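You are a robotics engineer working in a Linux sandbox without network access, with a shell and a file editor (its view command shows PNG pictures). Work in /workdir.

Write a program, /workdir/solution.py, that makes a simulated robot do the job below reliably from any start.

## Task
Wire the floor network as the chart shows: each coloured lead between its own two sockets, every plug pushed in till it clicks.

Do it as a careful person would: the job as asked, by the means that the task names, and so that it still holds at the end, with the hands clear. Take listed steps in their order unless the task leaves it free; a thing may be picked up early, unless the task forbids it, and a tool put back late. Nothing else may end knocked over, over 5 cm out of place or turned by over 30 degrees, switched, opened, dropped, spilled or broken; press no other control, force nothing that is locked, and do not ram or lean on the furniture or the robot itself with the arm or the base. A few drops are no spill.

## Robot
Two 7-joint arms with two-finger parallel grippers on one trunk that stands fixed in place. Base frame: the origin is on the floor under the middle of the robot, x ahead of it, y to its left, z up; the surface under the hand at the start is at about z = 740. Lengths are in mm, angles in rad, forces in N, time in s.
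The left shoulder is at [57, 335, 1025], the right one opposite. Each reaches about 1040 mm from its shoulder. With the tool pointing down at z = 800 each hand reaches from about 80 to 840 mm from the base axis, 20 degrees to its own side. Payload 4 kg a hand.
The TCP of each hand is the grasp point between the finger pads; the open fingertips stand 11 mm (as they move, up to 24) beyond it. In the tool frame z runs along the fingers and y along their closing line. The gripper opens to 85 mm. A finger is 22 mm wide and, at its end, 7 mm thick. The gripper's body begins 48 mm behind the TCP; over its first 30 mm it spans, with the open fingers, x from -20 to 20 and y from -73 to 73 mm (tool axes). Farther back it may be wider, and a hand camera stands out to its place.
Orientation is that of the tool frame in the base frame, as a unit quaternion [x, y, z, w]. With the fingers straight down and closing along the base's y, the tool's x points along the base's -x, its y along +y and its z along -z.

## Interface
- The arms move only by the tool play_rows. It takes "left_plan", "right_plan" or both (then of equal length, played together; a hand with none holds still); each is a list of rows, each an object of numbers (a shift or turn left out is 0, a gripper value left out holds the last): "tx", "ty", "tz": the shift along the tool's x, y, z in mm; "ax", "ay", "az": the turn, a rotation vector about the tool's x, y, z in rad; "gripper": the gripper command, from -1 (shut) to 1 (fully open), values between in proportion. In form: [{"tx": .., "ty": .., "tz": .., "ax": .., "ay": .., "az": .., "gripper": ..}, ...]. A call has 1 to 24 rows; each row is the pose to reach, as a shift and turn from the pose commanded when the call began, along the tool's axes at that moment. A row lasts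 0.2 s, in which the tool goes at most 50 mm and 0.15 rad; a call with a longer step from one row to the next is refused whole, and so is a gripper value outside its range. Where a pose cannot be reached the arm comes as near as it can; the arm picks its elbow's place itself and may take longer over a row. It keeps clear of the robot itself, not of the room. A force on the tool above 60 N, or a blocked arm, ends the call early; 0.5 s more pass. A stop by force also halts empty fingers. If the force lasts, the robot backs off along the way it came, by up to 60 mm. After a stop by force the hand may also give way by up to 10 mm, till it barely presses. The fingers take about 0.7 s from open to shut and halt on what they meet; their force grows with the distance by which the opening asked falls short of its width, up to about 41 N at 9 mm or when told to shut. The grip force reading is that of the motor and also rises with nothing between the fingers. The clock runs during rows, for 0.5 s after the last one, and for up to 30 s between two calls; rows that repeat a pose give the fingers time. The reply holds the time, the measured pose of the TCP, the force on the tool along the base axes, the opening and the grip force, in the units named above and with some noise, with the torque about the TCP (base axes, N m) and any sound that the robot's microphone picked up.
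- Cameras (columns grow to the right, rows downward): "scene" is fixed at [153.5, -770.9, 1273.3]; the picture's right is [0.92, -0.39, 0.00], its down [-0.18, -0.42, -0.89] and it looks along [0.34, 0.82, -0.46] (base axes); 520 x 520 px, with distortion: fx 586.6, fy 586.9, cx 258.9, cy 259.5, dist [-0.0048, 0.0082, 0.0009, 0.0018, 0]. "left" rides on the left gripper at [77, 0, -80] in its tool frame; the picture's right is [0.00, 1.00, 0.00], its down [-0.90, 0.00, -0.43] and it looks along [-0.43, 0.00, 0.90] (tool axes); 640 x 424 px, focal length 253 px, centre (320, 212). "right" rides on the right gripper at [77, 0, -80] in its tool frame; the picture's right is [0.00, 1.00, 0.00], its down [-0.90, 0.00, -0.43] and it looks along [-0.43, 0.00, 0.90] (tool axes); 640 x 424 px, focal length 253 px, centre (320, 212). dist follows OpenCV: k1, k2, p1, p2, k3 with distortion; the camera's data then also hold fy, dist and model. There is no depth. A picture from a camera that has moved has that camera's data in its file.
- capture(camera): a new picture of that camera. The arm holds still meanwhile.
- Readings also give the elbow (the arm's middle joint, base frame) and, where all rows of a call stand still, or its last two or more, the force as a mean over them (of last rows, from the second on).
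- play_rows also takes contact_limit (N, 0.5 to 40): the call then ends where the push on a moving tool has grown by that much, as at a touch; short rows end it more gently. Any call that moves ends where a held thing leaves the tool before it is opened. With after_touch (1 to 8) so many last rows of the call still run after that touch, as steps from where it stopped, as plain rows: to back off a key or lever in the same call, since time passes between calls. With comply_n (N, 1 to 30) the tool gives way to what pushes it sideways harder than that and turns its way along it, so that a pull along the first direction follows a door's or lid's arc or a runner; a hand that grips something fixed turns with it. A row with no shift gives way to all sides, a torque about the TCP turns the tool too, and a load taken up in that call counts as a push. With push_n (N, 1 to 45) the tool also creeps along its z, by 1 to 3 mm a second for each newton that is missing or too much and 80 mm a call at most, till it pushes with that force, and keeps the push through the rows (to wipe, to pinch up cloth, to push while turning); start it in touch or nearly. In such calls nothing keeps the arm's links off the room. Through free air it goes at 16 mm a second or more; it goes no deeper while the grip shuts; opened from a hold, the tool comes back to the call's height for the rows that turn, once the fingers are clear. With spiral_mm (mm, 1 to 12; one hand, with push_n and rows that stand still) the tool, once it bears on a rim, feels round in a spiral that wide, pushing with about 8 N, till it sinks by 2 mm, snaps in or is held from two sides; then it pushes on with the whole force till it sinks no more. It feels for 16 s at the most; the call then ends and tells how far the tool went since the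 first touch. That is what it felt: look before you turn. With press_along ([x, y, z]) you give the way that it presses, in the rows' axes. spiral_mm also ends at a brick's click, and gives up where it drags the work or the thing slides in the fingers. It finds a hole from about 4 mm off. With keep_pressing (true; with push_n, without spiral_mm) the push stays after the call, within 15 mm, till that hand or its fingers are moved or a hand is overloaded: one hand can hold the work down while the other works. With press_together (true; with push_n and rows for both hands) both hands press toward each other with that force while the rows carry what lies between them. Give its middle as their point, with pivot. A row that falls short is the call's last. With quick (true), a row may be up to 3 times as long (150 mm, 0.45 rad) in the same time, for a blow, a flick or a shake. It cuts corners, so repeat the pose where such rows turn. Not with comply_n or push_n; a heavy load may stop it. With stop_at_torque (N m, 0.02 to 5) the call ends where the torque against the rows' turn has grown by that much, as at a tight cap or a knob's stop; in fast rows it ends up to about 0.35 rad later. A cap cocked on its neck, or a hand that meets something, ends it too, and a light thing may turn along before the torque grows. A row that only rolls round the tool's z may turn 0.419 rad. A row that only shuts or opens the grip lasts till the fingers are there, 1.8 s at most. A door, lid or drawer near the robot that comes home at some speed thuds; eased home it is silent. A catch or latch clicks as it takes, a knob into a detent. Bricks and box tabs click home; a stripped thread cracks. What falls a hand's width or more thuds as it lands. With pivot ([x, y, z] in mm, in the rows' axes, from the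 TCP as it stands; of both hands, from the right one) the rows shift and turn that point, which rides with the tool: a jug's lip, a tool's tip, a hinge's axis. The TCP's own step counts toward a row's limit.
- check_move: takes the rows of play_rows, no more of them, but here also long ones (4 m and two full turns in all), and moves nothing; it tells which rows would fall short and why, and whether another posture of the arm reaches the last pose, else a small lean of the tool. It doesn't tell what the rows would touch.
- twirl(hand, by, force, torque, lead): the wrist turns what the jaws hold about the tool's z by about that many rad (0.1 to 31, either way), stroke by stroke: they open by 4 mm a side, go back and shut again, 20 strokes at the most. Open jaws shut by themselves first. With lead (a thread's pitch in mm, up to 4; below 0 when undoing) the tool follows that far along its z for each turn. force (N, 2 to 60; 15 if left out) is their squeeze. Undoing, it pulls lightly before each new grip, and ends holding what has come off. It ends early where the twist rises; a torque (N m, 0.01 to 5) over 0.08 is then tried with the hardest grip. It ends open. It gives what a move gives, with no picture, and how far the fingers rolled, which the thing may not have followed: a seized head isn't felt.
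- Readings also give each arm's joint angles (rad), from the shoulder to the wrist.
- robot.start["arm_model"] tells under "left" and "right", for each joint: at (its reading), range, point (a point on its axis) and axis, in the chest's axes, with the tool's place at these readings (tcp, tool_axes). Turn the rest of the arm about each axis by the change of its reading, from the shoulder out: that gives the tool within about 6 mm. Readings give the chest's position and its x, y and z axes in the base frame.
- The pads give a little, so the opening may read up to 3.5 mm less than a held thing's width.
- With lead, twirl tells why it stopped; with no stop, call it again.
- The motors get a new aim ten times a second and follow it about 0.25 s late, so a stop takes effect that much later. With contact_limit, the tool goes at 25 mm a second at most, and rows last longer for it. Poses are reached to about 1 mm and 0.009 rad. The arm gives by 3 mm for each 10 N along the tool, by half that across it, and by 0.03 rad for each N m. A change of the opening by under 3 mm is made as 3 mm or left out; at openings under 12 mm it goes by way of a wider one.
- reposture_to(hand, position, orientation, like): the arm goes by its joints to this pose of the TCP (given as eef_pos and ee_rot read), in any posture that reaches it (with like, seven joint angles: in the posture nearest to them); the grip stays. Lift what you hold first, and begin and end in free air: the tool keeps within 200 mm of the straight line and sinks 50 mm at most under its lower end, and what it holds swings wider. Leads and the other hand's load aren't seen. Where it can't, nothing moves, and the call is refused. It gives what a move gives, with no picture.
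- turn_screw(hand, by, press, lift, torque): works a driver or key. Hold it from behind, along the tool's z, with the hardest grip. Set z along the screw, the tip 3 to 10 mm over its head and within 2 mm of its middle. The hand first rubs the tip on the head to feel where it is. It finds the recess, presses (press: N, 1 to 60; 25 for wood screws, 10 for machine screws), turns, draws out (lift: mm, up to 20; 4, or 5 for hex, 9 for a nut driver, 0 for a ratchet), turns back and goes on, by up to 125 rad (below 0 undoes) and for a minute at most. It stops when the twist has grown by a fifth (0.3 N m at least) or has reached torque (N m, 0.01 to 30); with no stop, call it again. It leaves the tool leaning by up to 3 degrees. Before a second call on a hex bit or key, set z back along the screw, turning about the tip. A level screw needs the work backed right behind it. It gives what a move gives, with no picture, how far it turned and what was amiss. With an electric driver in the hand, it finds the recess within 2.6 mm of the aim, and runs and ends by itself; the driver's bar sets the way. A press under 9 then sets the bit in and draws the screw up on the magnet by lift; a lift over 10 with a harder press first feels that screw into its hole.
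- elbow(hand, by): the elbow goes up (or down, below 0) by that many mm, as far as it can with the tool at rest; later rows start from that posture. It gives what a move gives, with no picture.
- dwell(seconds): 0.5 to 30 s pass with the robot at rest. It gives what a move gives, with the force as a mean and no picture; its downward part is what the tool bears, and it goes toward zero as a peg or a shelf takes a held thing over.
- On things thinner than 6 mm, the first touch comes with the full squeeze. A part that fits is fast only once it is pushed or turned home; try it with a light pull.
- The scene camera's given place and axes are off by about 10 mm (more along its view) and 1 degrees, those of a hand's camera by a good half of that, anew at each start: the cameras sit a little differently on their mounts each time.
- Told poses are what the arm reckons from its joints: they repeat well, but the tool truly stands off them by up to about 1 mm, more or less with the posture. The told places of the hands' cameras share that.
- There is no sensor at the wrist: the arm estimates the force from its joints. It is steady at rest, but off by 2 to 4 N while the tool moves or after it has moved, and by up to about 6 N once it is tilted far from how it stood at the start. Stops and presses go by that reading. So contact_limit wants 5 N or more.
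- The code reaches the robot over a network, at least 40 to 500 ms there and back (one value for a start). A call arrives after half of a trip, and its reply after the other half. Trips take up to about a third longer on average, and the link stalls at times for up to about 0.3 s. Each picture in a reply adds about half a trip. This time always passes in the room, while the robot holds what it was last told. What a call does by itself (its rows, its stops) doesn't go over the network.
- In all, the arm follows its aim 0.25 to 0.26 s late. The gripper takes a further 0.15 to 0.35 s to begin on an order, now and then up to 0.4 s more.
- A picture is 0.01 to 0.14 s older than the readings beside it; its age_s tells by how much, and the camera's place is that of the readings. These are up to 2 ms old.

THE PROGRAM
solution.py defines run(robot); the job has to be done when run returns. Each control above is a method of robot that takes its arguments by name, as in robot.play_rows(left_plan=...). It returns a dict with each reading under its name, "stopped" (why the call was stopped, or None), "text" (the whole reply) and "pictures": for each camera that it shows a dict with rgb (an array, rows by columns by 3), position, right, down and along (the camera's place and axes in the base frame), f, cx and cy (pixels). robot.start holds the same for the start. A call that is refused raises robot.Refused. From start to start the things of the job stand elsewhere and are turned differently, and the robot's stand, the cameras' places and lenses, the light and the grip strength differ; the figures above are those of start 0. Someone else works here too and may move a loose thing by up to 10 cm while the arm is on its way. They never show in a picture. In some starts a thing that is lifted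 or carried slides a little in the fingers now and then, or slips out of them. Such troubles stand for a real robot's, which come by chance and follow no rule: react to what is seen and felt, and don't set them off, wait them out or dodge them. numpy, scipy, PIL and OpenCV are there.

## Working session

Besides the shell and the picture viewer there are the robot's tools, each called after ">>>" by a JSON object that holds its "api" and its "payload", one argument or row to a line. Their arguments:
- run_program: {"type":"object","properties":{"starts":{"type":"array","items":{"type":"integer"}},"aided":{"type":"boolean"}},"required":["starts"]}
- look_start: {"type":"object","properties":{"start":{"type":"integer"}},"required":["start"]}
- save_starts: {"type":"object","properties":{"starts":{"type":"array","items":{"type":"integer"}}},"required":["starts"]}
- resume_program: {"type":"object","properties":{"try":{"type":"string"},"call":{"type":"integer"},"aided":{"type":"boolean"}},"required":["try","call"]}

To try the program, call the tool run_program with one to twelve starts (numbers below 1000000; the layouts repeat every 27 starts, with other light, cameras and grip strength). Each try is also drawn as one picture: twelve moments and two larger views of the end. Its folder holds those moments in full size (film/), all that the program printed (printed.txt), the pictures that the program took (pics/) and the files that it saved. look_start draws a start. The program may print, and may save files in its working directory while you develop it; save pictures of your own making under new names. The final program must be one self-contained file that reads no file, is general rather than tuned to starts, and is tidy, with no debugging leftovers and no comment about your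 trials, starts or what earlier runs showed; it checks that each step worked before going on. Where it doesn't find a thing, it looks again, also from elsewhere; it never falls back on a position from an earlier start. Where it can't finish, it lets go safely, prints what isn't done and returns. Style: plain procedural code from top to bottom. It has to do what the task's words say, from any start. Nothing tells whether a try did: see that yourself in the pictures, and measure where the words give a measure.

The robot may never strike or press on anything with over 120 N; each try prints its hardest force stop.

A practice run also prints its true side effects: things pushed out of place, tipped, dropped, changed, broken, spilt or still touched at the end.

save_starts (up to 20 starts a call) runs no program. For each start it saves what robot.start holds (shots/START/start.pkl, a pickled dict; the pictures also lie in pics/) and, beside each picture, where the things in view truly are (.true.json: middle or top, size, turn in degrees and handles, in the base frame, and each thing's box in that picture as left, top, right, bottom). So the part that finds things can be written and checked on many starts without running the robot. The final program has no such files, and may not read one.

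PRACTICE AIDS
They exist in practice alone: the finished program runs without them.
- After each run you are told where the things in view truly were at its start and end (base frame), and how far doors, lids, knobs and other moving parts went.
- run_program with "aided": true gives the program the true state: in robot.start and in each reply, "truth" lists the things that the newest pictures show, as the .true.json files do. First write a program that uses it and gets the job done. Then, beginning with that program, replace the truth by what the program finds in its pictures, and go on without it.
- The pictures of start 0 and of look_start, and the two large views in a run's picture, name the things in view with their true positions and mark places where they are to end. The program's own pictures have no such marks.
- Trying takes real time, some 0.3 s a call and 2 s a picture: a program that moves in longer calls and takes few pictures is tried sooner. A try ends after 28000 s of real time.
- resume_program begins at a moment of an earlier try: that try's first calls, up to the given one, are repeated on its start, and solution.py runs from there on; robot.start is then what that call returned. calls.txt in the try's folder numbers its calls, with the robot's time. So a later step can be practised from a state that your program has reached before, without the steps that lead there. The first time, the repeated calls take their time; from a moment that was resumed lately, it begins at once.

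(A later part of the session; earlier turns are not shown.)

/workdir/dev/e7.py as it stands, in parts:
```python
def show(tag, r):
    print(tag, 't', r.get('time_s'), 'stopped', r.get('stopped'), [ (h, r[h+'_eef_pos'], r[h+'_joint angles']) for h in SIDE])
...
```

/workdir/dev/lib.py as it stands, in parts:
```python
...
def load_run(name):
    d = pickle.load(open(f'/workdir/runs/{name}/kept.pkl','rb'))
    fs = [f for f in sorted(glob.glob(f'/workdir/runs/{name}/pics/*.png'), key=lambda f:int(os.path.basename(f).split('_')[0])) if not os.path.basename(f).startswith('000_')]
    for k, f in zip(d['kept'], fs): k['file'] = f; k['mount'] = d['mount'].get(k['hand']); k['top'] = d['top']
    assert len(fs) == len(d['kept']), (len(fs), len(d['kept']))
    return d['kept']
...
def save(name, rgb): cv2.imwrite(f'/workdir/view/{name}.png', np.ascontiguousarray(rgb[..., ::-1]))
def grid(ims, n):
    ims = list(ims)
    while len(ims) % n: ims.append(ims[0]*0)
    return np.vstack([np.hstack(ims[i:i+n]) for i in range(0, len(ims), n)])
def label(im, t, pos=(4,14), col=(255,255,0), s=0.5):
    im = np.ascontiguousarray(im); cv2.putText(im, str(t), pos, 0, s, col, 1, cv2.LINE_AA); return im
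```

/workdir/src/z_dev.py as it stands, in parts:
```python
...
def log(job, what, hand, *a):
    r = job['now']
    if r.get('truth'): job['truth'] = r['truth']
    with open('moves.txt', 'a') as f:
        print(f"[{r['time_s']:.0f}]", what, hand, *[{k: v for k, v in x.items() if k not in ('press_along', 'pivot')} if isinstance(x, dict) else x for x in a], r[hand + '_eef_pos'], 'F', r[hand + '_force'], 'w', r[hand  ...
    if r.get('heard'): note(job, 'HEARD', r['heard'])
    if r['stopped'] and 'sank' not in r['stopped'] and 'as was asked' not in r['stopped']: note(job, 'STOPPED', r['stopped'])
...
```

>>> {"api": "run_program", "payload": {
  "starts": [12,13,14,15,17,18,19,20,21,22,23,24],
  "aided": true
}}

```text
start 12: the program ran to its end; ended at 550 s after 374 calls; force stops 0; side effects: none; picture: runs/018_start12/film.png
truly, at the start (base frame, mm): red lead middle [415.0, -112.0, 743.0]; red plug middle [450.0, 153.0, 747.0], turned -7.0 degrees; red plug middle [380.0, -378.0, 747.0], turned 172.0 degrees; green lead middle [429.0, -222.0, 743.0]; green plug middle [455.0, 43.0, 747.0], turned 3.0 degrees; green plug middle [371.0, -482.0, 747.0], turned 168.0 degrees; yellow lead middle [534.0, -360.0, 744.0]; yellow plug middle [525.0, -94.0, 747.0], turned -1.0 degrees; yellow plug middle [533.0, -626.0, 747.0], turned 178.0 degrees; blue lead middle [494.0, -149.0, 743.0]; blue plug middle [511.0, 118.0, 747.0], turned 1.0 degrees; blue plug middle [438.0, -408.0, 747.0], turned 159.0 degrees; white lead middle [546.0, -279.0, 743.0]; white plug middle [643.0, -29.0, 747.0], turned -21.0 degrees; white plug middle [449.0, -528.0, 747.0], turned 158.0 degrees; separator leaflet middle [800.0, -522.0, 873.0], turned 78.0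 degrees
truly, at the end (base frame, mm): red lead middle [544.0, -74.0, 760.0]; red plug middle [694.0, 39.0, 782.0], turned -102.0 degrees; red plug middle [638.0, -231.0, 782.0], turned -102.0 degrees; green lead middle [536.0, -58.0, 760.0]; green plug middle [687.0, 8.0, 782.0], turned -102.0 degrees; green plug middle [651.0, -169.0, 782.0], turned -102.0 degrees; yellow lead middle [474.0, -344.0, 759.0]; yellow plug middle [618.0, -325.0, 782.0], turned -102.0 degrees; yellow plug middle [596.0, -432.0, 781.0], turned -102.0 degrees; blue lead middle [523.0, -137.0, 759.0]; blue plug middle [674.0, -55.0, 782.0], turned -102.0 degrees; blue plug middle [631.0, -263.0, 782.0], turned -102.0 degrees; white lead middle [526.0, -157.0, 758.0]; white plug middle [668.0, -86.0, 782.0], turned -101.0 degrees; white plug middle [644.0, -200.0, 782.0], turned -101.0 degrees; separator leaflet middle [800.0, -522.0, 873.0], turned 78.0 degrees
All plugs have clicked home.

start 13: the program ran to its end; ended at 603 s after 379 calls; force stops 0; side effects: none; picture: runs/018_start13/film.png
truly, at the start (base frame, mm): red lead middle [459.0, 86.0, 743.0]; red plug middle [503.0, 349.0, 747.0], turned -7.0 degrees; red plug middle [384.0, -170.0, 747.0], turned 157.0 degrees; green lead middle [496.0, -30.0, 744.0]; green plug middle [563.0, 227.0, 747.0], turned -23.0 degrees; green plug middle [407.0, -275.0, 747.0], turned 142.0 degrees; yellow lead middle [429.0, -141.0, 743.0]; yellow plug middle [549.0, 96.0, 747.0], turned -19.0 degrees; yellow plug middle [306.0, -379.0, 747.0], turned 153.0 degrees; blue lead middle [638.0, 135.0, 744.0]; blue plug middle [750.0, 377.0, 747.0], turned -22.0 degrees; blue plug middle [487.0, -82.0, 752.0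], turned 131.0 degrees; white lead middle [554.0, -83.0, 743.0]; white plug middle [616.0, 177.0, 747.0], turned -14.0 degrees; white plug middle [490.0, -343.0, 747.0], turned 166.0 degrees; separator leaflet middle [790.0, -368.0, 873.0], turned 76.0 degrees
truly, at the end (base frame, mm): red lead middle [552.0, 96.0, 763.0]; red plug middle [705.0, 197.0, 782.0], turned -104.0 degrees; green lead middle [543.0, 94.0, 759.0]; green plug middle [697.0, 166.0, 782.0], turned -104.0 degrees; yellow lead middle [472.0, -178.0, 760.0]; yellow plug middle [616.0, -165.0, 782.0], turned -104.0 degrees; yellow plug middle [590.0, -271.0, 782.0], turned -104.0 degrees; blue lead middle [528.0, 27.0, 762.0]; blue plug middle [682.0, 103.0, 782.0], turned -104.0 degrees; white lead middle [525.0, 20.0, 760.0]; white plug middle [674.0, 72.0, 782.0], turned -104.0 degrees
All plugs have clicked home.

start 14: the program ran to its end; ended at 543 s after 354 calls; force stops 0; side effects: none; picture: runs/018_start14/film.png
truly, at the start (base frame, mm): red lead middle [371.0, 18.0, 743.0]; red plug middle [394.0, 285.0, 747.0], turned -6.0 degrees; red plug middle [365.0, -249.0, 747.0], turned -176.0 degrees; green lead middle [364.0, -194.0, 743.0]; green plug middle [403.0, 71.0, 747.0], turned -8.0 degrees; green plug middle [326.0, -459.0, 747.0], turned 172.0 degrees; yellow lead middle [498.0, -360.0, 743.0]; yellow plug middle [555.0, -99.0, 747.0], turned -12.0 degrees; yellow plug middle [440.0, -621.0, 747.0], turned 168.0 degrees; blue lead middle [436.0, -114.0, 743.0]; blue plug middle [420.0, 153.0, 747.0], turned 3.0 degrees; blue plug middle [452.0, -381.0, 747.0], turned -177.0 degrees; white lead middle [546.0, -263.0, 743.0]; white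 plug middle [578.0, 3.0, 747.0], turned -7.0 degrees; white plug middle [515.0, -529.0, 747.0], turned 173.0 degrees; separator leaflet middle [772.0, -429.0, 873.0], turned 82.0 degrees
truly, at the end (base frame, mm): red lead middle [487.0, 7.0, 762.0]; red plug middle [630.0, 125.0, 782.0], turned -98.0 degrees; green lead middle [480.0, 22.0, 760.0]; green plug middle [626.0, 93.0, 782.0], turned -98.0 degrees; green plug middle [601.0, -86.0, 782.0], turned -98.0 degrees; yellow lead middle [436.0, -271.0, 759.0]; yellow plug middle [578.0, -245.0, 782.0], turned -98.0 degrees; yellow plug middle [563.0, -353.0, 782.0], turned -98.0 degrees; blue lead middle [470.0, -69.0, 761.0]; blue plug middle [617.0, 29.0, 782.0], turned -98.0 degrees; white lead middle [468.0, -58.0, 757.0]; white plug middle [612.0, -2.0, 782.0], turned -98.0 degrees; separator leaflet middle [772.0, -429.0, 873.0], turned 82.0 degrees
All plugs have clicked home.

start 15: the program ran to its end; ended at 735 s after 410 calls; force stops 1, the hardest at 60 N; side effects: none; picture: runs/018_start15/film.png
truly, at the start (base frame, mm): red lead middle [438.0, 209.0, 743.0]; red plug middle [411.0, 475.0, 747.0], turned 6.0 degrees; red plug middle [465.0, -57.0, 747.0], turned -174.0 degrees; green lead middle [428.0, 62.0, 743.0]; green plug middle [407.0, 329.0, 747.0], turned 8.0 degrees; green plug middle [440.0, -206.0, 747.0], turned -178.0 degrees; yellow lead middle [588.0, -49.0, 743.0]; yellow plug middle [587.0, 219.0, 747.0], turned 4.0 degrees; yellow plug middle [581.0, -316.0, 747.0], turned 178.0 degrees; blue lead middle [603.0, 266.0, 743.0]; blue plug middle [612.0, 531.0, 747.0], turned -11.0 degrees; blue plug middle [614.0, -1.0, 747.0], turned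 176.0 degrees; white lead middle [555.0, 85.0, 743.0]; white plug middle [515.0, 350.0, 747.0], turned 9.0 degrees; white plug middle [596.0, -179.0, 747.0], turned -171.0 degrees
truly, at the end (base frame, mm): red lead middle [491.0, 233.0, 761.0]; red plug middle [607.0, 378.0, 782.0], turned -86.0 degrees; red plug middle [625.0, 101.0, 782.0], turned -87.0 degrees; green lead middle [480.0, 249.0, 761.0]; green plug middle [609.0, 346.0, 782.0], turned -86.0 degrees; green plug middle [620.0, 165.0, 782.0], turned -88.0 degrees; yellow lead middle [497.0, -48.0, 759.0]; yellow plug middle [629.0, 5.0, 782.0], turned -87.0 degrees; yellow plug middle [638.0, -103.0, 782.0], turned -86.0 degrees; blue lead middle [576.0, 125.0, 754.0]; blue plug middle [613.0, 282.0, 782.0], turned -86.0 degrees; blue plug middle [541.0, -83.0, 749.0], turned 66.0 degrees; white lead middle [484.0, 173.0, 759.0]; white plug middle [615.0, 250.0, 782.0], turned -86.0 degrees; white plug middle [623.0, 133.0, 782.0], turned -87.0 degrees
Not plugged in: HUB 4

start 17: the program ran to its end; ended at 587 s after 370 calls; force stops 0; side effects: none; picture: runs/018_start17/film.png
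truly, at the start (base frame, mm): red lead middle [408.0, 240.0, 743.0]; red plug middle [371.0, 505.0, 747.0], turned 8.0 degrees; red plug middle [445.0, -24.0, 747.0], turned -172.0 degrees; green lead middle [455.0, 64.0, 743.0]; green plug middle [418.0, 329.0, 747.0], turned 8.0 degrees; green plug middle [493.0, -201.0, 747.0], turned -172.0 degrees; yellow lead middle [614.0, -64.0, 743.0]; yellow plug middle [510.0, 182.0, 747.0], turned 23.0 degrees; yellow plug middle [719.0, -310.0, 747.0], turned -157.0 degrees; blue lead middle [565.0, 243.0, 743.0]; blue plug middle [455.0, 487.0, 747.0], turned 24.0 degrees; blue plug middle [676.0, 0.0, 747.0], turned -156.0 degrees; white lead middle [584.0, 109.0, 743.0]; white plug middle [470.0, 351.0, 747.0], turned 25.0 degrees; white plug middle [699.0, -133.0, 747.0], turned -155.0 degrees; wiring chart middle [836.0, 412.0, 862.0], turned -72.0 degrees
truly, at the end (base frame, mm): red lead middle [517.0, 240.0, 764.0]; red plug middle [604.0, 403.0, 782.0], turned -76.0 degrees; red plug middle [672.0, 135.0, 782.0], turned -76.0 degrees; green lead middle [505.0, 248.0, 759.0]; green plug middle [612.0, 372.0, 782.0], turned -76.0 degrees; green plug middle [657.0, 197.0, 782.0], turned -76.0 degrees; yellow lead middle [575.0, -36.0, 760.0]; yellow plug middle [696.0, 42.0, 782.0], turned -76.0 degrees; yellow plug middle [723.0, -64.0, 782.0], turned -76.0 degrees; blue lead middle [528.0, 171.0, 759.0]; blue plug middle [628.0, 310.0, 782.0], turned -76.0 degrees; blue plug middle [680.0, 104.0, 782.0], turned -76.0 degrees; white lead middle [530.0, 158.0, 761.0]; white plug middle [636.0, 279.0, 782.0], turned -76.0 degrees; white plug middle [665.0, 166.0, 782.0], turned -75.0 degrees
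All plugs have clicked home.

start 18: the program ran to its end; ended at 701 s after 361 calls; force stops 0; side effects: none; picture: runs/018_start18/film.png
truly, at the start (base frame, mm): red lead middle [334.0, 219.0, 743.0]; red plug middle [300.0, 484.0, 747.0], turned 7.0 degrees; red plug middle [368.0, -46.0, 747.0], turned -173.0 degrees; green lead middle [488.0, 48.0, 744.0]; green plug middle [363.0, 284.0, 747.0], turned 33.0 degrees; green plug middle [601.0, -195.0, 747.0], turned -154.0 degrees; yellow lead middle [442.0, 106.0, 743.0]; yellow plug middle [352.0, 356.0, 747.0], turned 20.0 degrees; yellow plug middle [525.0, -146.0, 747.0], turned -165.0 degrees; blue lead middle [452.0, 90.0, 744.0]; blue plug middle [413.0, 347.0, 747.0], turned 25.0 degrees; blue plug middle [459.0, -174.0, 747.0], turned -169.0 degrees; white lead middle [540.0, 175.0, 743.0]; white plug middle [469.0, 433.0, 747.0], turned 15.0 degrees; white plug middle [611.0, -83.0, 747.0], turned -165.0 degrees; wiring chart middle [763.0, 433.0, 862.0], turned -71.0 degrees
truly, at the end (base frame, mm): red lead middle [442.0, 281.0, 763.0]; red plug middle [538.0, 438.0, 782.0], turned -78.0 degrees; red plug middle [592.0, 167.0, 782.0], turned -80.0 degrees; green lead middle [437.0, 274.0, 760.0]; green plug middle [544.0, 407.0, 782.0], turned -79.0 degrees; green plug middle [579.0, 229.0, 782.0], turned -78.0 degrees; yellow lead middle [486.0, 1.0, 760.0]; yellow plug middle [611.0, 72.0, 782.0], turned -79.0 degrees; yellow plug middle [632.0, -34.0, 782.0], turned -79.0 degrees; blue lead middle [447.0, 213.0, 761.0]; blue plug middle [557.0, 344.0, 782.0], turned -79.0 degrees; blue plug middle [598.0, 135.0, 782.0], turned -79.0 degrees; white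 lead middle [454.0, 197.0, 759.0]; white plug middle [563.0, 313.0, 782.0], turned -79.0 degrees; white plug middle [586.0, 198.0, 782.0], turned -78.0 degrees; wiring chart middle [763.0, 433.0, 862.0], turned -71.0 degrees
All plugs have clicked home.

start 19: the program ran to its end; ended at 613 s after 375 calls; force stops 0; side effects: none; picture: runs/018_start19/film.png
truly, at the start (base frame, mm): red lead middle [439.0, 309.0, 743.0]; red plug middle [415.0, 576.0, 747.0], turned 5.0 degrees; red plug middle [463.0, 43.0, 747.0], turned -175.0 degrees; green lead middle [509.0, 180.0, 743.0]; green plug middle [445.0, 440.0, 747.0], turned 14.0 degrees; green plug middle [572.0, -80.0, 747.0], turned -166.0 degrees; yellow lead middle [722.0, 3.0, 743.0]; yellow plug middle [669.0, 263.0, 747.0], turned 15.0 degrees; yellow plug middle [722.0, -261.0, 747.0], turned 173.0 degrees; blue lead middle [557.0, 212.0, 743.0]; blue plug middle [494.0, 472.0, 747.0], turned 14.0 degrees; blue plug middle [619.0, -48.0, 747.0], turned -166.0 degrees; white lead middle [662.0, 171.0, 743.0]; white plug middle [642.0, 436.0, 747.0], turned 4.0 degrees; white plug middle [692.0, -93.0, 747.0], turned -176.0 degrees
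truly, at the end (base frame, mm): red lead middle [550.0, 337.0, 763.0]; red plug middle [650.0, 492.0, 782.0], turned -80.0 degrees; red plug middle [697.0, 219.0, 782.0], turned -80.0 degrees; green lead middle [540.0, 343.0, 759.0]; green plug middle [656.0, 460.0, 782.0], turned -80.0 degrees; green plug middle [686.0, 282.0, 782.0], turned -80.0 degrees; yellow lead middle [587.0, 57.0, 760.0]; yellow plug middle [713.0, 124.0, 782.0], turned -80.0 degrees; yellow plug middle [732.0, 17.0, 782.0], turned -80.0 degrees; blue lead middle [555.0, 264.0, 762.0]; blue plug middle [666.0, 397.0, 782.0], turned -80.0 degrees; blue plug middle [703.0, 187.0, 782.0], turned -80.0 degrees; white lead middle [549.0, 276.0, 758.0]; white plug middle [672.0, 366.0, 782.0], turned -80.0 degrees; white plug middle [692.0, 250.0, 782.0], turned -80.0 degrees
All plugs have clicked home.

start 20: the program ran to its end; ended at 1131 s after 716 calls; force stops 1, the hardest at 60 N; side effects: none; picture: runs/018_start20/film.png
truly, at the start (base frame, mm): red lead middle [372.0, 129.0, 743.0]; red plug middle [380.0, 396.0, 747.0], turned -2.0 degrees; red plug middle [363.0, -139.0, 747.0], turned 178.0 degrees; green lead middle [523.0, -142.0, 743.0]; green plug middle [592.0, 115.0, 747.0], turned -10.0 degrees; green plug middle [465.0, -401.0, 747.0], turned 176.0 degrees; yellow lead middle [516.0, -142.0, 744.0]; yellow plug middle [483.0, 123.0, 747.0], turned 7.0 degrees; yellow plug middle [551.0, -407.0, 747.0], turned -172.0 degrees; blue lead middle [539.0, 124.0, 744.0]; blue plug middle [587.0, 387.0, 747.0], turned -6.0 degrees; blue plug middle [453.0, -126.0, 747.0], turned 150.0 degrees; white lead middle [556.0, -28.0, 745.0]; white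 plug middle [548.0, 230.0, 747.0], turned -16.0 degrees; white plug middle [585.0, -289.0, 747.0], turned 174.0 degrees; wiring chart middle [835.0, 215.0, 862.0], turned -92.0 degrees
truly, at the end (base frame, mm): red lead middle [499.0, 176.0, 764.0]; red plug middle [629.0, 310.0, 782.0], turned -92.0 degrees; red plug middle [620.0, 33.0, 782.0], turned -92.0 degrees; green lead middle [501.0, 174.0, 763.0]; green plug middle [628.0, 278.0, 782.0], turned -93.0 degrees; green plug middle [622.0, 97.0, 782.0], turned -91.0 degrees; yellow lead middle [535.0, 90.0, 745.0]; yellow plug middle [315.0, 105.0, 743.0], turned -83.0 degrees; yellow plug middle [621.0, -97.0, 747.0], turned -2.0 degrees; blue lead middle [489.0, 114.0, 764.0]; blue plug middle [626.0, 214.0, 782.0], turned -92.0 degrees; blue plug middle [618.0, 1.0, 781.0], turned -92.0 degrees; white lead middle [496.0, 96.0, 758.0]; white plug middle [625.0, 182.0, 782.0], turned -92.0 degrees; white plug middle [621.0, 65.0, 782.0], turned -92.0 degrees
Not plugged in: HUB UP, MODEM LAN

start 21: the program ran to its end; ended at 797 s after 458 calls; force stops 0; side effects: none; picture: runs/018_start21/film.png
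truly, at the start (base frame, mm): red lead middle [474.0, 313.0, 743.0]; red plug middle [508.0, 579.0, 747.0], turned -7.0 degrees; red plug middle [419.0, 52.0, 747.0], turned 159.0 degrees; green lead middle [438.0, 44.0, 743.0]; green plug middle [431.0, 311.0, 747.0], turned 2.0 degrees; green plug middle [446.0, -224.0, 747.0], turned -178.0 degrees; yellow lead middle [547.0, -67.0, 743.0]; yellow plug middle [514.0, 198.0, 747.0], turned 7.0 degrees; yellow plug middle [581.0, -332.0, 747.0], turned -173.0 degrees; blue lead middle [626.0, 297.0, 743.0]; blue plug middle [608.0, 563.0, 747.0], turned 4.0 degrees; blue plug middle [645.0, 30.0, 747.0], turned -176.0 degrees; white lead middle [604.0, 20.0, 743.0]; white plug middle [595.0, 287.0, 747.0], turned 2.0 degrees; white plug middle [613.0, -247.0, 747.0], turned -178.0 degrees
truly, at the end (base frame, mm): red lead middle [525.0, 248.0, 762.0]; red plug middle [634.0, 396.0, 782.0], turned -83.0 degrees; red plug middle [664.0, 121.0, 782.0], turned -84.0 degrees; green lead middle [514.0, 255.0, 760.0]; green plug middle [637.0, 364.0, 782.0], turned -84.0 degrees; green plug middle [657.0, 184.0, 782.0], turned -83.0 degrees; yellow lead middle [544.0, -36.0, 760.0]; yellow plug middle [675.0, 25.0, 782.0], turned -84.0 degrees; yellow plug middle [687.0, -83.0, 782.0], turned -83.0 degrees; blue lead middle [527.0, 180.0, 757.0]; blue plug middle [644.0, 300.0, 782.0], turned -84.0 degrees; blue plug middle [668.0, 89.0, 781.0], turned -83.0 degrees; white lead middle [524.0, 170.0, 759.0]; white plug middle [648.0, 268.0, 782.0], turned -83.0 degrees; white plug middle [661.0, 152.0, 782.0], turned -82.0 degrees
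All plugs have clicked home.

start 22: the program ran to its end; ended at 805 s after 433 calls; force stops 0; side effects: none; picture: runs/018_start22/film.png
truly, at the start (base frame, mm): red lead middle [362.0, 142.0, 743.0]; red plug middle [378.0, 409.0, 747.0], turned -3.0 degrees; red plug middle [347.0, -125.0, 747.0], turned 177.0 degrees; green lead middle [413.0, -48.0, 743.0]; green plug middle [482.0, 210.0, 747.0], turned -15.0 degrees; green plug middle [343.0, -307.0, 747.0], turned 165.0 degrees; yellow lead middle [498.0, -169.0, 743.0]; yellow plug middle [577.0, 86.0, 747.0], turned -13.0 degrees; yellow plug middle [424.0, -427.0, 747.0], turned 164.0 degrees; blue lead middle [561.0, 113.0, 743.0]; blue plug middle [542.0, 380.0, 747.0], turned 4.0 degrees; blue plug middle [580.0, -154.0, 747.0], turned -176.0 degrees; white lead middle [532.0, -43.0, 744.0]; white plug middle [525.0, 222.0, 747.0], turned -6.0 degrees; white plug middle [512.0, -304.0, 747.0], turned 161.0 degrees; wiring chart middle [844.0, 152.0, 862.0], turned -90.0 degrees
truly, at the end (base frame, mm): red lead middle [489.0, 101.0, 763.0]; red plug middle [622.0, 229.0, 782.0], turned -93.0 degrees; red plug middle [605.0, -47.0, 782.0], turned -94.0 degrees; green lead middle [480.0, 111.0, 759.0]; green plug middle [620.0, 197.0, 782.0], turned -94.0 degrees; green plug middle [609.0, 17.0, 782.0], turned -94.0 degrees; yellow lead middle [459.0, -180.0, 759.0]; yellow plug middle [598.0, -143.0, 782.0], turned -94.0 degrees; yellow plug middle [592.0, -252.0, 782.0], turned -94.0 degrees; blue lead middle [524.0, -43.0, 751.0]; blue plug middle [616.0, 134.0, 782.0], turned -94.0 degrees; blue plug middle [579.0, -294.0, 747.0], turned -156.0 degrees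; white lead middle [473.0, 43.0, 759.0]; white plug middle [614.0, 101.0, 782.0], turned -94.0 degrees; white plug middle [607.0, -15.0, 782.0], turned -93.0 degrees
Not plugged in: HUB 4

start 23: the program ran to its end; ended at 585 s after 411 calls; force stops 0; side effects: none; picture: runs/018_start23/film.png
truly, at the start (base frame, mm): red lead middle [430.0, 226.0, 743.0]; red plug middle [450.0, 492.0, 747.0], turned -4.0 degrees; red plug middle [410.0, -41.0, 747.0], turned 176.0 degrees; green lead middle [511.0, 98.0, 743.0]; green plug middle [567.0, 360.0, 747.0], turned -13.0 degrees; green plug middle [459.0, -164.0, 747.0], turned 168.0 degrees; yellow lead middle [494.0, -156.0, 744.0]; yellow plug middle [399.0, 86.0, 749.0], turned 37.0 degrees; yellow plug middle [518.0, -420.0, 747.0], turned -179.0 degrees; blue lead middle [595.0, 197.0, 743.0]; blue plug middle [580.0, 464.0, 747.0], turned 3.0 degrees; blue plug middle [601.0, -70.0, 747.0], turned 178.0 degrees; white lead middle [609.0, -32.0, 743.0]; white plug middle [563.0, 232.0, 747.0], turned 10.0 degrees; white plug middle [651.0, -296.0, 747.0], turned -172.0 degrees
truly, at the end (base frame, mm): red lead middle [515.0, 160.0, 763.0]; red plug middle [634.0, 297.0, 782.0], turned -88.0 degrees; red plug middle [646.0, 21.0, 782.0], turned -88.0 degrees; green lead middle [508.0, 159.0, 760.0]; green plug middle [637.0, 265.0, 782.0], turned -87.0 degrees; green plug middle [644.0, 85.0, 782.0], turned -88.0 degrees; yellow lead middle [514.0, -126.0, 760.0]; yellow plug middle [649.0, -75.0, 782.0], turned -88.0 degrees; yellow plug middle [653.0, -184.0, 782.0], turned -88.0 degrees; blue lead middle [511.0, 92.0, 759.0]; blue plug middle [639.0, 202.0, 782.0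], turned -88.0 degrees; blue plug middle [647.0, -11.0, 782.0], turned -88.0 degrees; white lead middle [511.0, 79.0, 758.0]; white plug middle [640.0, 169.0, 782.0], turned -88.0 degrees; white plug middle [645.0, 53.0, 782.0], turned -87.0 degrees
All plugs have clicked home.

start 24: the program ran to its end; ended at 571 s after 368 calls; force stops 0; side effects: none; picture: runs/018_start24/film.png
truly, at the start (base frame, mm): red lead middle [376.0, 328.0, 743.0]; red plug middle [312.0, 588.0, 747.0], turned 13.0 degrees; red plug middle [457.0, 74.0, 747.0], turned -157.0 degrees; green lead middle [369.0, 109.0, 743.0]; green plug middle [340.0, 375.0, 747.0], turned 4.0 degrees; green plug middle [402.0, -157.0, 747.0], turned -174.0 degrees; yellow lead middle [456.0, 31.0, 743.0]; yellow plug middle [376.0, 285.0, 747.0], turned 12.0 degrees; yellow plug middle [552.0, -218.0, 747.0], turned -159.0 degrees; blue lead middle [474.0, 229.0, 744.0]; blue plug middle [444.0, 494.0, 747.0], turned 8.0 degrees; blue plug middle [510.0, -35.0, 747.0], turned -171.0 degrees; white lead middle [536.0, 102.0, 743.0]; white plug middle [421.0, 336.0, 747.0], turned 43.0 degrees; white plug middle [602.0, -156.0, 747.0], turned -164.0 degrees; wiring chart middle [715.0, 384.0, 862.0], turned -76.0 degrees
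truly, at the end (base frame, mm): red lead middle [399.0, 265.0, 761.0]; red plug middle [484.0, 422.0, 782.0], turned -75.0 degrees; red plug middle [555.0, 155.0, 782.0], turned -75.0 degrees; green lead middle [387.0, 267.0, 761.0]; green plug middle [493.0, 391.0, 782.0], turned -75.0 degrees; green plug middle [539.0, 216.0, 782.0], turned -75.0 degrees; yellow lead middle [460.0, -18.0, 759.0]; yellow plug middle [580.0, 61.0, 782.0], turned -75.0 degrees; yellow plug middle [608.0, -44.0, 781.0], turned -75.0 degrees; blue lead middle [411.0, 189.0, 758.0]; blue plug middle [509.0, 329.0, 782.0], turned -75.0 degrees; blue plug middle [564.0, 124.0, 782.0], turned -75.0 degrees; white lead middle [409.0, 186.0, 757.0]; white plug middle [517.0, 299.0, 782.0], turned -76.0 degrees; white plug middle [547.0, 185.0, 782.0], turned -75.0 degrees; wiring chart middle [715.0, 384.0, 862.0], turned -76.0 degrees
All plugs have clicked home.
```

```bash
cd /workdir && ls runs/018_start15/pics | wc -l && du -sh runs/018_* | tail -3 && cat > dev/odd.sh <<'EOF'
#!/bin/bash
# unusual events of a run
for d in /workdir/runs/$1_start*; do echo "## $(basename $d): $(cat $d/printed.txt | tail -1)"; grep -h "SLIDE\|OUTCOME\|BAD GRASP\|NOT HOME\|DRAW FAILED\|PRESSED AGAIN\|STOPPED\|NONE\|enter [48]\|pop\|thud\|refused\|ROLL" $d/log.txt | cut -c1-${2:-90} | tr '\n' '|'; echo; done
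EOF
chmod +x dev/odd.sh; dev/odd.sh 018 60
```

```text
190
46M	runs/018_start22
49M	runs/018_start23
41M	runs/018_start24
## 018_start12: All plugs have clicked home.
[45] SLIDE ([-129.0, 57.0, 28.0], [-150.0, 84.0, 28.0])|[140] SLIDE ([-160.0, 236.0, 28.0], [-151.0, 202.0, 28.0])|[239] SLIDE ([177.0, 206.0, 28.0], [178.0, 171.0, 28.0])|[532] enter 4 [-1.7, -8.1, -1.2] F [-0.0, -1.0, 1.0] w 14.3|
## 018_start13: All plugs have clicked home.
[111] enter 4 [0.8, -9.9, -0.0] F [-3.0, -2.0, 1.0] w 14.4|[209] SLIDE ([174.0, 153.0, 28.0], [175.0, 118.0, 28.0])|[230] SLIDE ([193.0, 135.0, 28.0], [142.0, 167.0, 28.0])|[290] enter 4 [0.3, -6.7, -4.3] F [0.0, 1.0, 0.0] w 14.4|[352] SLIDE ([105.0, 241.0, 28.0], [78.0, 263.0, 28.0])|
## 018_start14: All plugs have clicked home.
[37] SLIDE ([-76.0, 46.0, 28.0], [-92.0, 77.0, 28.0])|[260] SLIDE ([294.0, 52.0, 28.0], [284.0, 86.0, 28.0])|
## 018_start15: Not plugged in: HUB 4
[336] SLIDE ([138.0, 25.0, 28.0], [119.0, 82.0, 28.0])|[362] SLIDE ([118.0, 57.0, 28.0], [113.0, 117.0, 28.0])|[439] enter 4 [-3.7, -0.8, 10.9] F [-8.0, -1.0, -2.0] w 13.7|[456] enter 8 [16.0, -0.9, -1.5] F [-12.0, 0.0, -0.0] w 13.7|[458] NOT HOME True|[535] enter 4 [-2.0, -0.3, -0.5] F [-10.0, -8.0, -4.0] w 13.|[555] enter 8 [-1.7, -0.3, -2.6] F [-11.0, -7.0, -2.0] w 13.|[557] NOT HOME True|[655] STOPPED stopped in row 2 (left hand): the force on the|[671] enter 4 [-0.1, 3.8, -3.8] F [-3.0, 1.0, 1.0] w 14.4|
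## 018_start17: All plugs have clicked home.
[244] SLIDE ([259.0, 55.0, 28.0], [232.0, 78.0, 28.0])|[303] scan red NONE 300.0|[327] scan red NONE 430.0|[395] SLIDE ([199.0, 33.0, 28.0], [224.0, 87.0, 28.0])|
## 018_start18: All plugs have clicked home.
[190] SLIDE ([-294.0, 238.0, 28.0], [-263.0, 223.0, 28.0])|[363] SLIDE ([266.0, 43.0, 28.0], [244.0, 71.0, 28.0])|
## 018_start19: All plugs have clicked home.
[42] SLIDE ([-141.0, 35.0, 28.0], [-174.0, 85.0, 28.0])|[144] enter 4 [1.3, -8.6, -0.5] F [-1.0, -2.0, -9.0] w 14.5|[231] enter 4 [1.3, -8.7, -0.7] F [1.0, 3.0, -0.0] w 14.5|[355] scan red NONE 300.0|[380] scan red NONE 430.0|
## 018_start20: Not plugged in: HUB UP, MODEM LAN
[81] SLIDE ([-280.0, 62.0, 28.0], [-266.0, 94.0, 28.0])|[168] SLIDE ([-7.0, 49.0, 28.0], [7.0, 81.0, 28.0])|[298] STOPPED stopped in row 1 (right hand): the force on th|[323] STOPPED stopped in row 8 (right hand): the arm was blo|[335] NOT HOME True|[396] enter 4 [1.6, -1.1, -2.6] F [0.0, 1.0, -1.0] w 14.7|[404] enter 8 [1.2, -6.6, -2.7] F [0.0, 1.0, -0.0] w 14.7|[545] scan yellow NONE 300.0|[553] scan yellow NONE 430.0|[586] scan yellow NONE -400.0|[586] SLIDE None|[615] scan yellow NONE -400.0|[626] scan yellow NONE 300.0|[634] scan yellow NONE 430.0|[634] SLIDE None|[668] scan yellow NONE -400.0|[680] scan yellow NONE 300.0|[688] scan yellow NONE 430.0|[688] SLIDE None|[720] scan yellow NONE -400.0|[732] scan yellow NONE 300.0|[740] scan yellow NONE 430.0|[740] SLIDE None|[775] scan yellow NONE -400.0|[787] scan yellow NONE 300.0|[795] scan yellow NONE 430.0|[795] SLIDE None|[828] scan yellow NONE -400.0|[840] scan yellow NONE 300.0|[848] scan yellow NONE 430.0|[848] SLIDE None|[881] scan yellow NONE -400.0|[893] scan yellow NONE 300.0|[901] scan yellow NONE 430.0|[901] SLIDE None|[910] scan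 yellow NONE 300.0|[917] scan yellow NONE 430.0|[960] BAD GRASP 13.6|[963] OUTCOME awkward|[976] SLIDE ([-32.0, 266.0, 28.0], [-30.0, 231.0, 28.0])|[998] scan yellow NONE 30.0|[1011] scan yellow NONE -230.0|[1039] scan yellow NONE -400.0|[1051] scan yellow NONE 300.0|[1059] scan yellow NONE 430.0|[1068] scan yellow NONE 430.0|[1076] scan yellow NONE 300.0|[1087] scan yellow NONE 30.0|[1104] scan yellow NONE -230.0|[1117] scan yellow NONE -400.0|
## 018_start21: All plugs have clicked home.
[41] SLIDE ([-100.0, 65.0, 28.0], [-119.0, 94.0, 28.0])|[156] enter 4 [1.6, -10.6, -0.5] F [-4.0, -3.0, -13.0] w 14.|[256] enter 4 [1.9, -10.3, -0.3] F [-1.0, -1.0, -1.0] w 14.3|[296] STOPPED stopped in row 6 (right hand): the held thing |[296] NOT HOME False|[387] OUTCOME gone|[417] STOPPED stopped in row 8 (right hand): the held thing |[417] NOT HOME False|[476] scan red NONE 300.0|[484] scan red NONE 430.0|[546] SLIDE ([188.0, 44.0, 28.0], [171.0, 75.0, 28.0])|[570] SLIDE ([175.0, 79.0, 28.0], [151.0, 104.0, 28.0])|
## 018_start22: Not plugged in: HUB 4
[341] scan red NONE 430.0|[409] scan blue NONE 300.0|[430] SLIDE ([133.0, 23.0, 28.0], [115.0, 81.0, 28.0])|[460] SLIDE ([125.0, 68.0, 28.0], [98.0, 45.0, 28.0])|[486] SLIDE ([130.0, 46.0, 28.0], [101.0, 66.0, 28.0])|[510] SLIDE ([124.0, 61.0, 28.0], [89.0, 59.0, 28.0])|[535] SLIDE ([121.0, 57.0, 28.0], [86.0, 57.0, 28.0])|[593] BAD GRASP 13.6|[597] OUTCOME awkward|[608] SLIDE ([122.0, 51.0, 28.0], [87.0, 54.0, 28.0])|
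## 018_start23: All plugs have clicked home.
[227] SLIDE ([299.0, 23.0, 28.0], [259.0, 103.0, 28.0])|[263] OUTCOME gone|[280] OUTCOME gone|[324] scan red NONE 300.0|[331] scan red NONE 430.0|[452] STOPPED stopped in row 4 (right hand): the held thing |[452] DRAW FAILED|
## 018_start24: All plugs have clicked home.
[92] SLIDE ([-278.0, 31.0, 28.0], [-248.0, 84.0, 28.0])|[520] HEARD thud|[520] STOPPED stopped in row 8 (right hand): the held thing |[520] NOT HOME False|
```

```bash
cd /workdir && cat > dev/show.py <<'EOF'
exec(open('/workdir/dev/lib.py').read())
# usage: show.py RUN name t0 t1 [cols] [crop]  -> montage of pictures in a time range
ks = load_run(sys.argv[1]); t0, t1 = float(sys.argv[3]), float(sys.argv[4])
sel = [k for k in ks if t0 <= k['reading']['time_s'] <= t1]
ims = [label(cv2.imread(k['file'])[..., ::-1], f"{k['reading']['time_s']:.0f} {k['hand']} {k['tag'][:3] if k['tag'][0] in ('scan','standoff','nosnap') else k['tag'][:2]}") for k in sel]
print(len(ims)); save(sys.argv[2], grid(ims, int(sys.argv[5]) if len(sys.argv) > 5 else 3))
EOF
cat > dev/lg.sh <<'EOF'
#!/bin/bash
# log lines of a run within a time range
awk -v a=$2 -v b=$3 '{t=substr($1,2,length($1)-2)+0; if(t>=a&&t<=b) print}' /workdir/runs/$1/${4:-log}.txt | grep -v "posture off" | cut -c1-${5:-200}
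EOF
chmod +x dev/lg.sh; dev/lg.sh 018_start15 315 420; dev/lg.sh 018_start15 630 690;  dev/lg.sh 018_start15 645 675 moves 260; python dev/show.py 018_start15 a 315 420 3
```

```text
[316] standoff w 14.4 tip err [-0.3, -0.0, 0.4] tilt 0
[321] enter 0 [1.4, -8.0, -0.0] F [-10.0, -6.0, 1.0] w 14.4
[323] HEARD snap
[323] press 26 [0. 0.] [1.2, -13.7, -0.3] F [-24.0, -12.0, 4.0] w 14.4
[325] eased [1.3, -13.7, -0.1] F [-3.0, -3.0, -1.0] w 14.4
[336] scan blue [173.0, 41.0, 25.0] -108 fit 0.79 0.79 err [-1.5, -7.2, 17.7, -66, 11]
[336] scan blue [123.0, 16.0, 11.0] 59 fit 0.54 0.54 err [-17.0, 46.2, 4.2, 102, -13]
[336] === blue -1 [175.0, 40.0, 24.0] crowd 107.49 199.61 []
[336] SLIDE ([138.0, 25.0, 28.0], [119.0, 82.0, 28.0])
[350] touched at 0.56
[362] scan blue [149.0, 81.0, 12.0] -125 fit 0.79 0.79 err [-2.9, 3.8, 2.5, -45, 13]
[362] === blue -1 [151.0, 80.0, 11.0] crowd 0.0 68.04 []
[362] SLIDE ([118.0, 57.0, 28.0], [113.0, 117.0, 28.0])
[374] touched at -0.14
[392] scan blue [157.0, 128.0, 12.0] -134 fit 0.88 0.88 err [-0.6, -0.0, 1.8, -19, -4]
[392] === blue -1 [157.0, 128.0, 12.0] crowd 0.03 76.17 {'hand': 'right', 'swivel': 0.5, 'flipped': False, 'cost': 0.53, 'pitch': 0.25}
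[406] close blue [157.0, 127.0, 11.0] -136 fit 0.92 [] err [-0.2, 0.7, 0.5, -21, 2]
[410] short by 0.94
[412] grasped w 13.7 tip err [24.2, 0.0, -9.9] tilt 9
[418] standoff w 13.7 tip err [24.2, 0.0, -7.2] tilt 2
[640] close yellow [150.0, 128.0, 7.0] 85 fit 0.84 [0.85, 0.84, -0.7, -0.02, -0.1] err [-0.4, 0.1, -0.7, 0, 0]
[644] short by 0.63
[646] grasped w 15.2 tip err [-8.2, 0.0, 0.0] tilt 6
[651] standoff w 15.2 tip err [-7.3, 0.0, 0.0] tilt 7
[655] STOPPED stopped in row 2 (left hand): the force on the tool passed its limit at 60 N (the readings are from after the stop); the commanded pose is now the measured one
[655] enter 0 [0.3, 4.5, -1.6] F [-2.0, 2.0, 1.0] w 14.4
[671] HEARD snap
[671] enter 4 [-0.1, 3.8, -3.8] F [-3.0, 1.0, 1.0] w 14.4
[673] eased [0.0, 3.8, -3.8] F [-2.0, 0.0, 1.0] w 14.4
[688] scan yellow [568.0, 62.0, 8.0] -69 fit 0.92 0.92 err [-1.0, 0.2, 0.8, 2, -5]
[688] scan yellow [143.0, 20.0, 55.0] -110 fit 0.78 0.78 err [-4.1, -15.5, 12.5, -110, 24]
[688] === yellow -1 [570.0, 61.0, 7.0] crowd 9.07 0.17 {'hand': 'right', 'swivel': 0.5, 'flipped': False, 'cost': 0.1, 'pitch': 0.25}
[646] play left 3 {} [516.5, -30.7, 769.5] F [-1.4, 0.5, 4.9] w 15.2 q [0.6, 1.1, -0.3, 1.1, 0.5, 1.2, 0.6] None None
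[650] play left 19 {} [594.0, 1.8, 798.9] F [-1.6, 0.0, 0.5] w 15.2 q [0.3, 1.0, -0.6, 1.4, 0.9, 0.9, 1.9] None None
[651] play left 2 {} [595.3, 2.2, 801.3] F [-2.6, -0.6, -0.2] w 15.2 q [0.3, 1.0, -0.6, 1.4, 0.9, 0.9, 1.9] None None
[653] play left 3 {} [604.6, 2.5, 800.1] F [-3.0, -1.8, -2.2] w 14.8 q [0.3, 1.0, -0.6, 1.3, 0.9, 0.9, 1.9] None None
[654] play left 2 {} [604.9, 2.6, 800.0] F [-4.6, -2.3, -4.0] w 14.8 q [0.3, 1.0, -0.6, 1.3, 0.9, 0.9, 1.9] None None
[655] play left 8 {'push_n': 12} [606.0, 2.9, 800.5] F [-2.1, 1.9, 1.0] w 14.4 q [0.3, 1.0, -0.6, 1.3, 0.9, 0.9, 1.9] stopped in row 2 (left hand): the force on the tool passed its limit at 60 N (the readings are from after the stop); the commanded pose is now
[657] play left 5 {} [605.4, 2.9, 800.5] F [15.6, -2.1, -5.3] w 14.4 q [0.3, 1.0, -0.6, 1.3, 0.9, 0.9, 1.9] None None
[658] play left 2 {} [605.3, 2.9, 800.7] F [12.6, -2.3, -6.9] w 14.4 q [0.3, 1.0, -0.6, 1.3, 0.9, 0.9, 1.9] None None
[671] play left 8 {'push_n': 8, 'spiral_mm': 4} [607.0, 2.3, 798.7] F [-2.7, 1.0, 1.0] w 14.4 q [0.3, 1.0, -0.6, 1.3, 0.8, 1.0, 2.0] stopped in row 8 (left hand): it sank and bears again, or is held from two sides; the commanded pose is now the measured one sn
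[673] play left 8 {'push_n': 3} [607.0, 2.3, 798.7] F [-2.3, 0.2, 1.1] w 14.4 q [0.3, 1.0, -0.6, 1.3, 0.8, 1.0, 2.0] None None
[675] play left 3 {} [607.1, 2.0, 798.7] F [-2.2, 0.1, 0.4] w 23.0 q [0.3, 1.0, -0.6, 1.3, 0.8, 1.0, 1.9] None None
13
```

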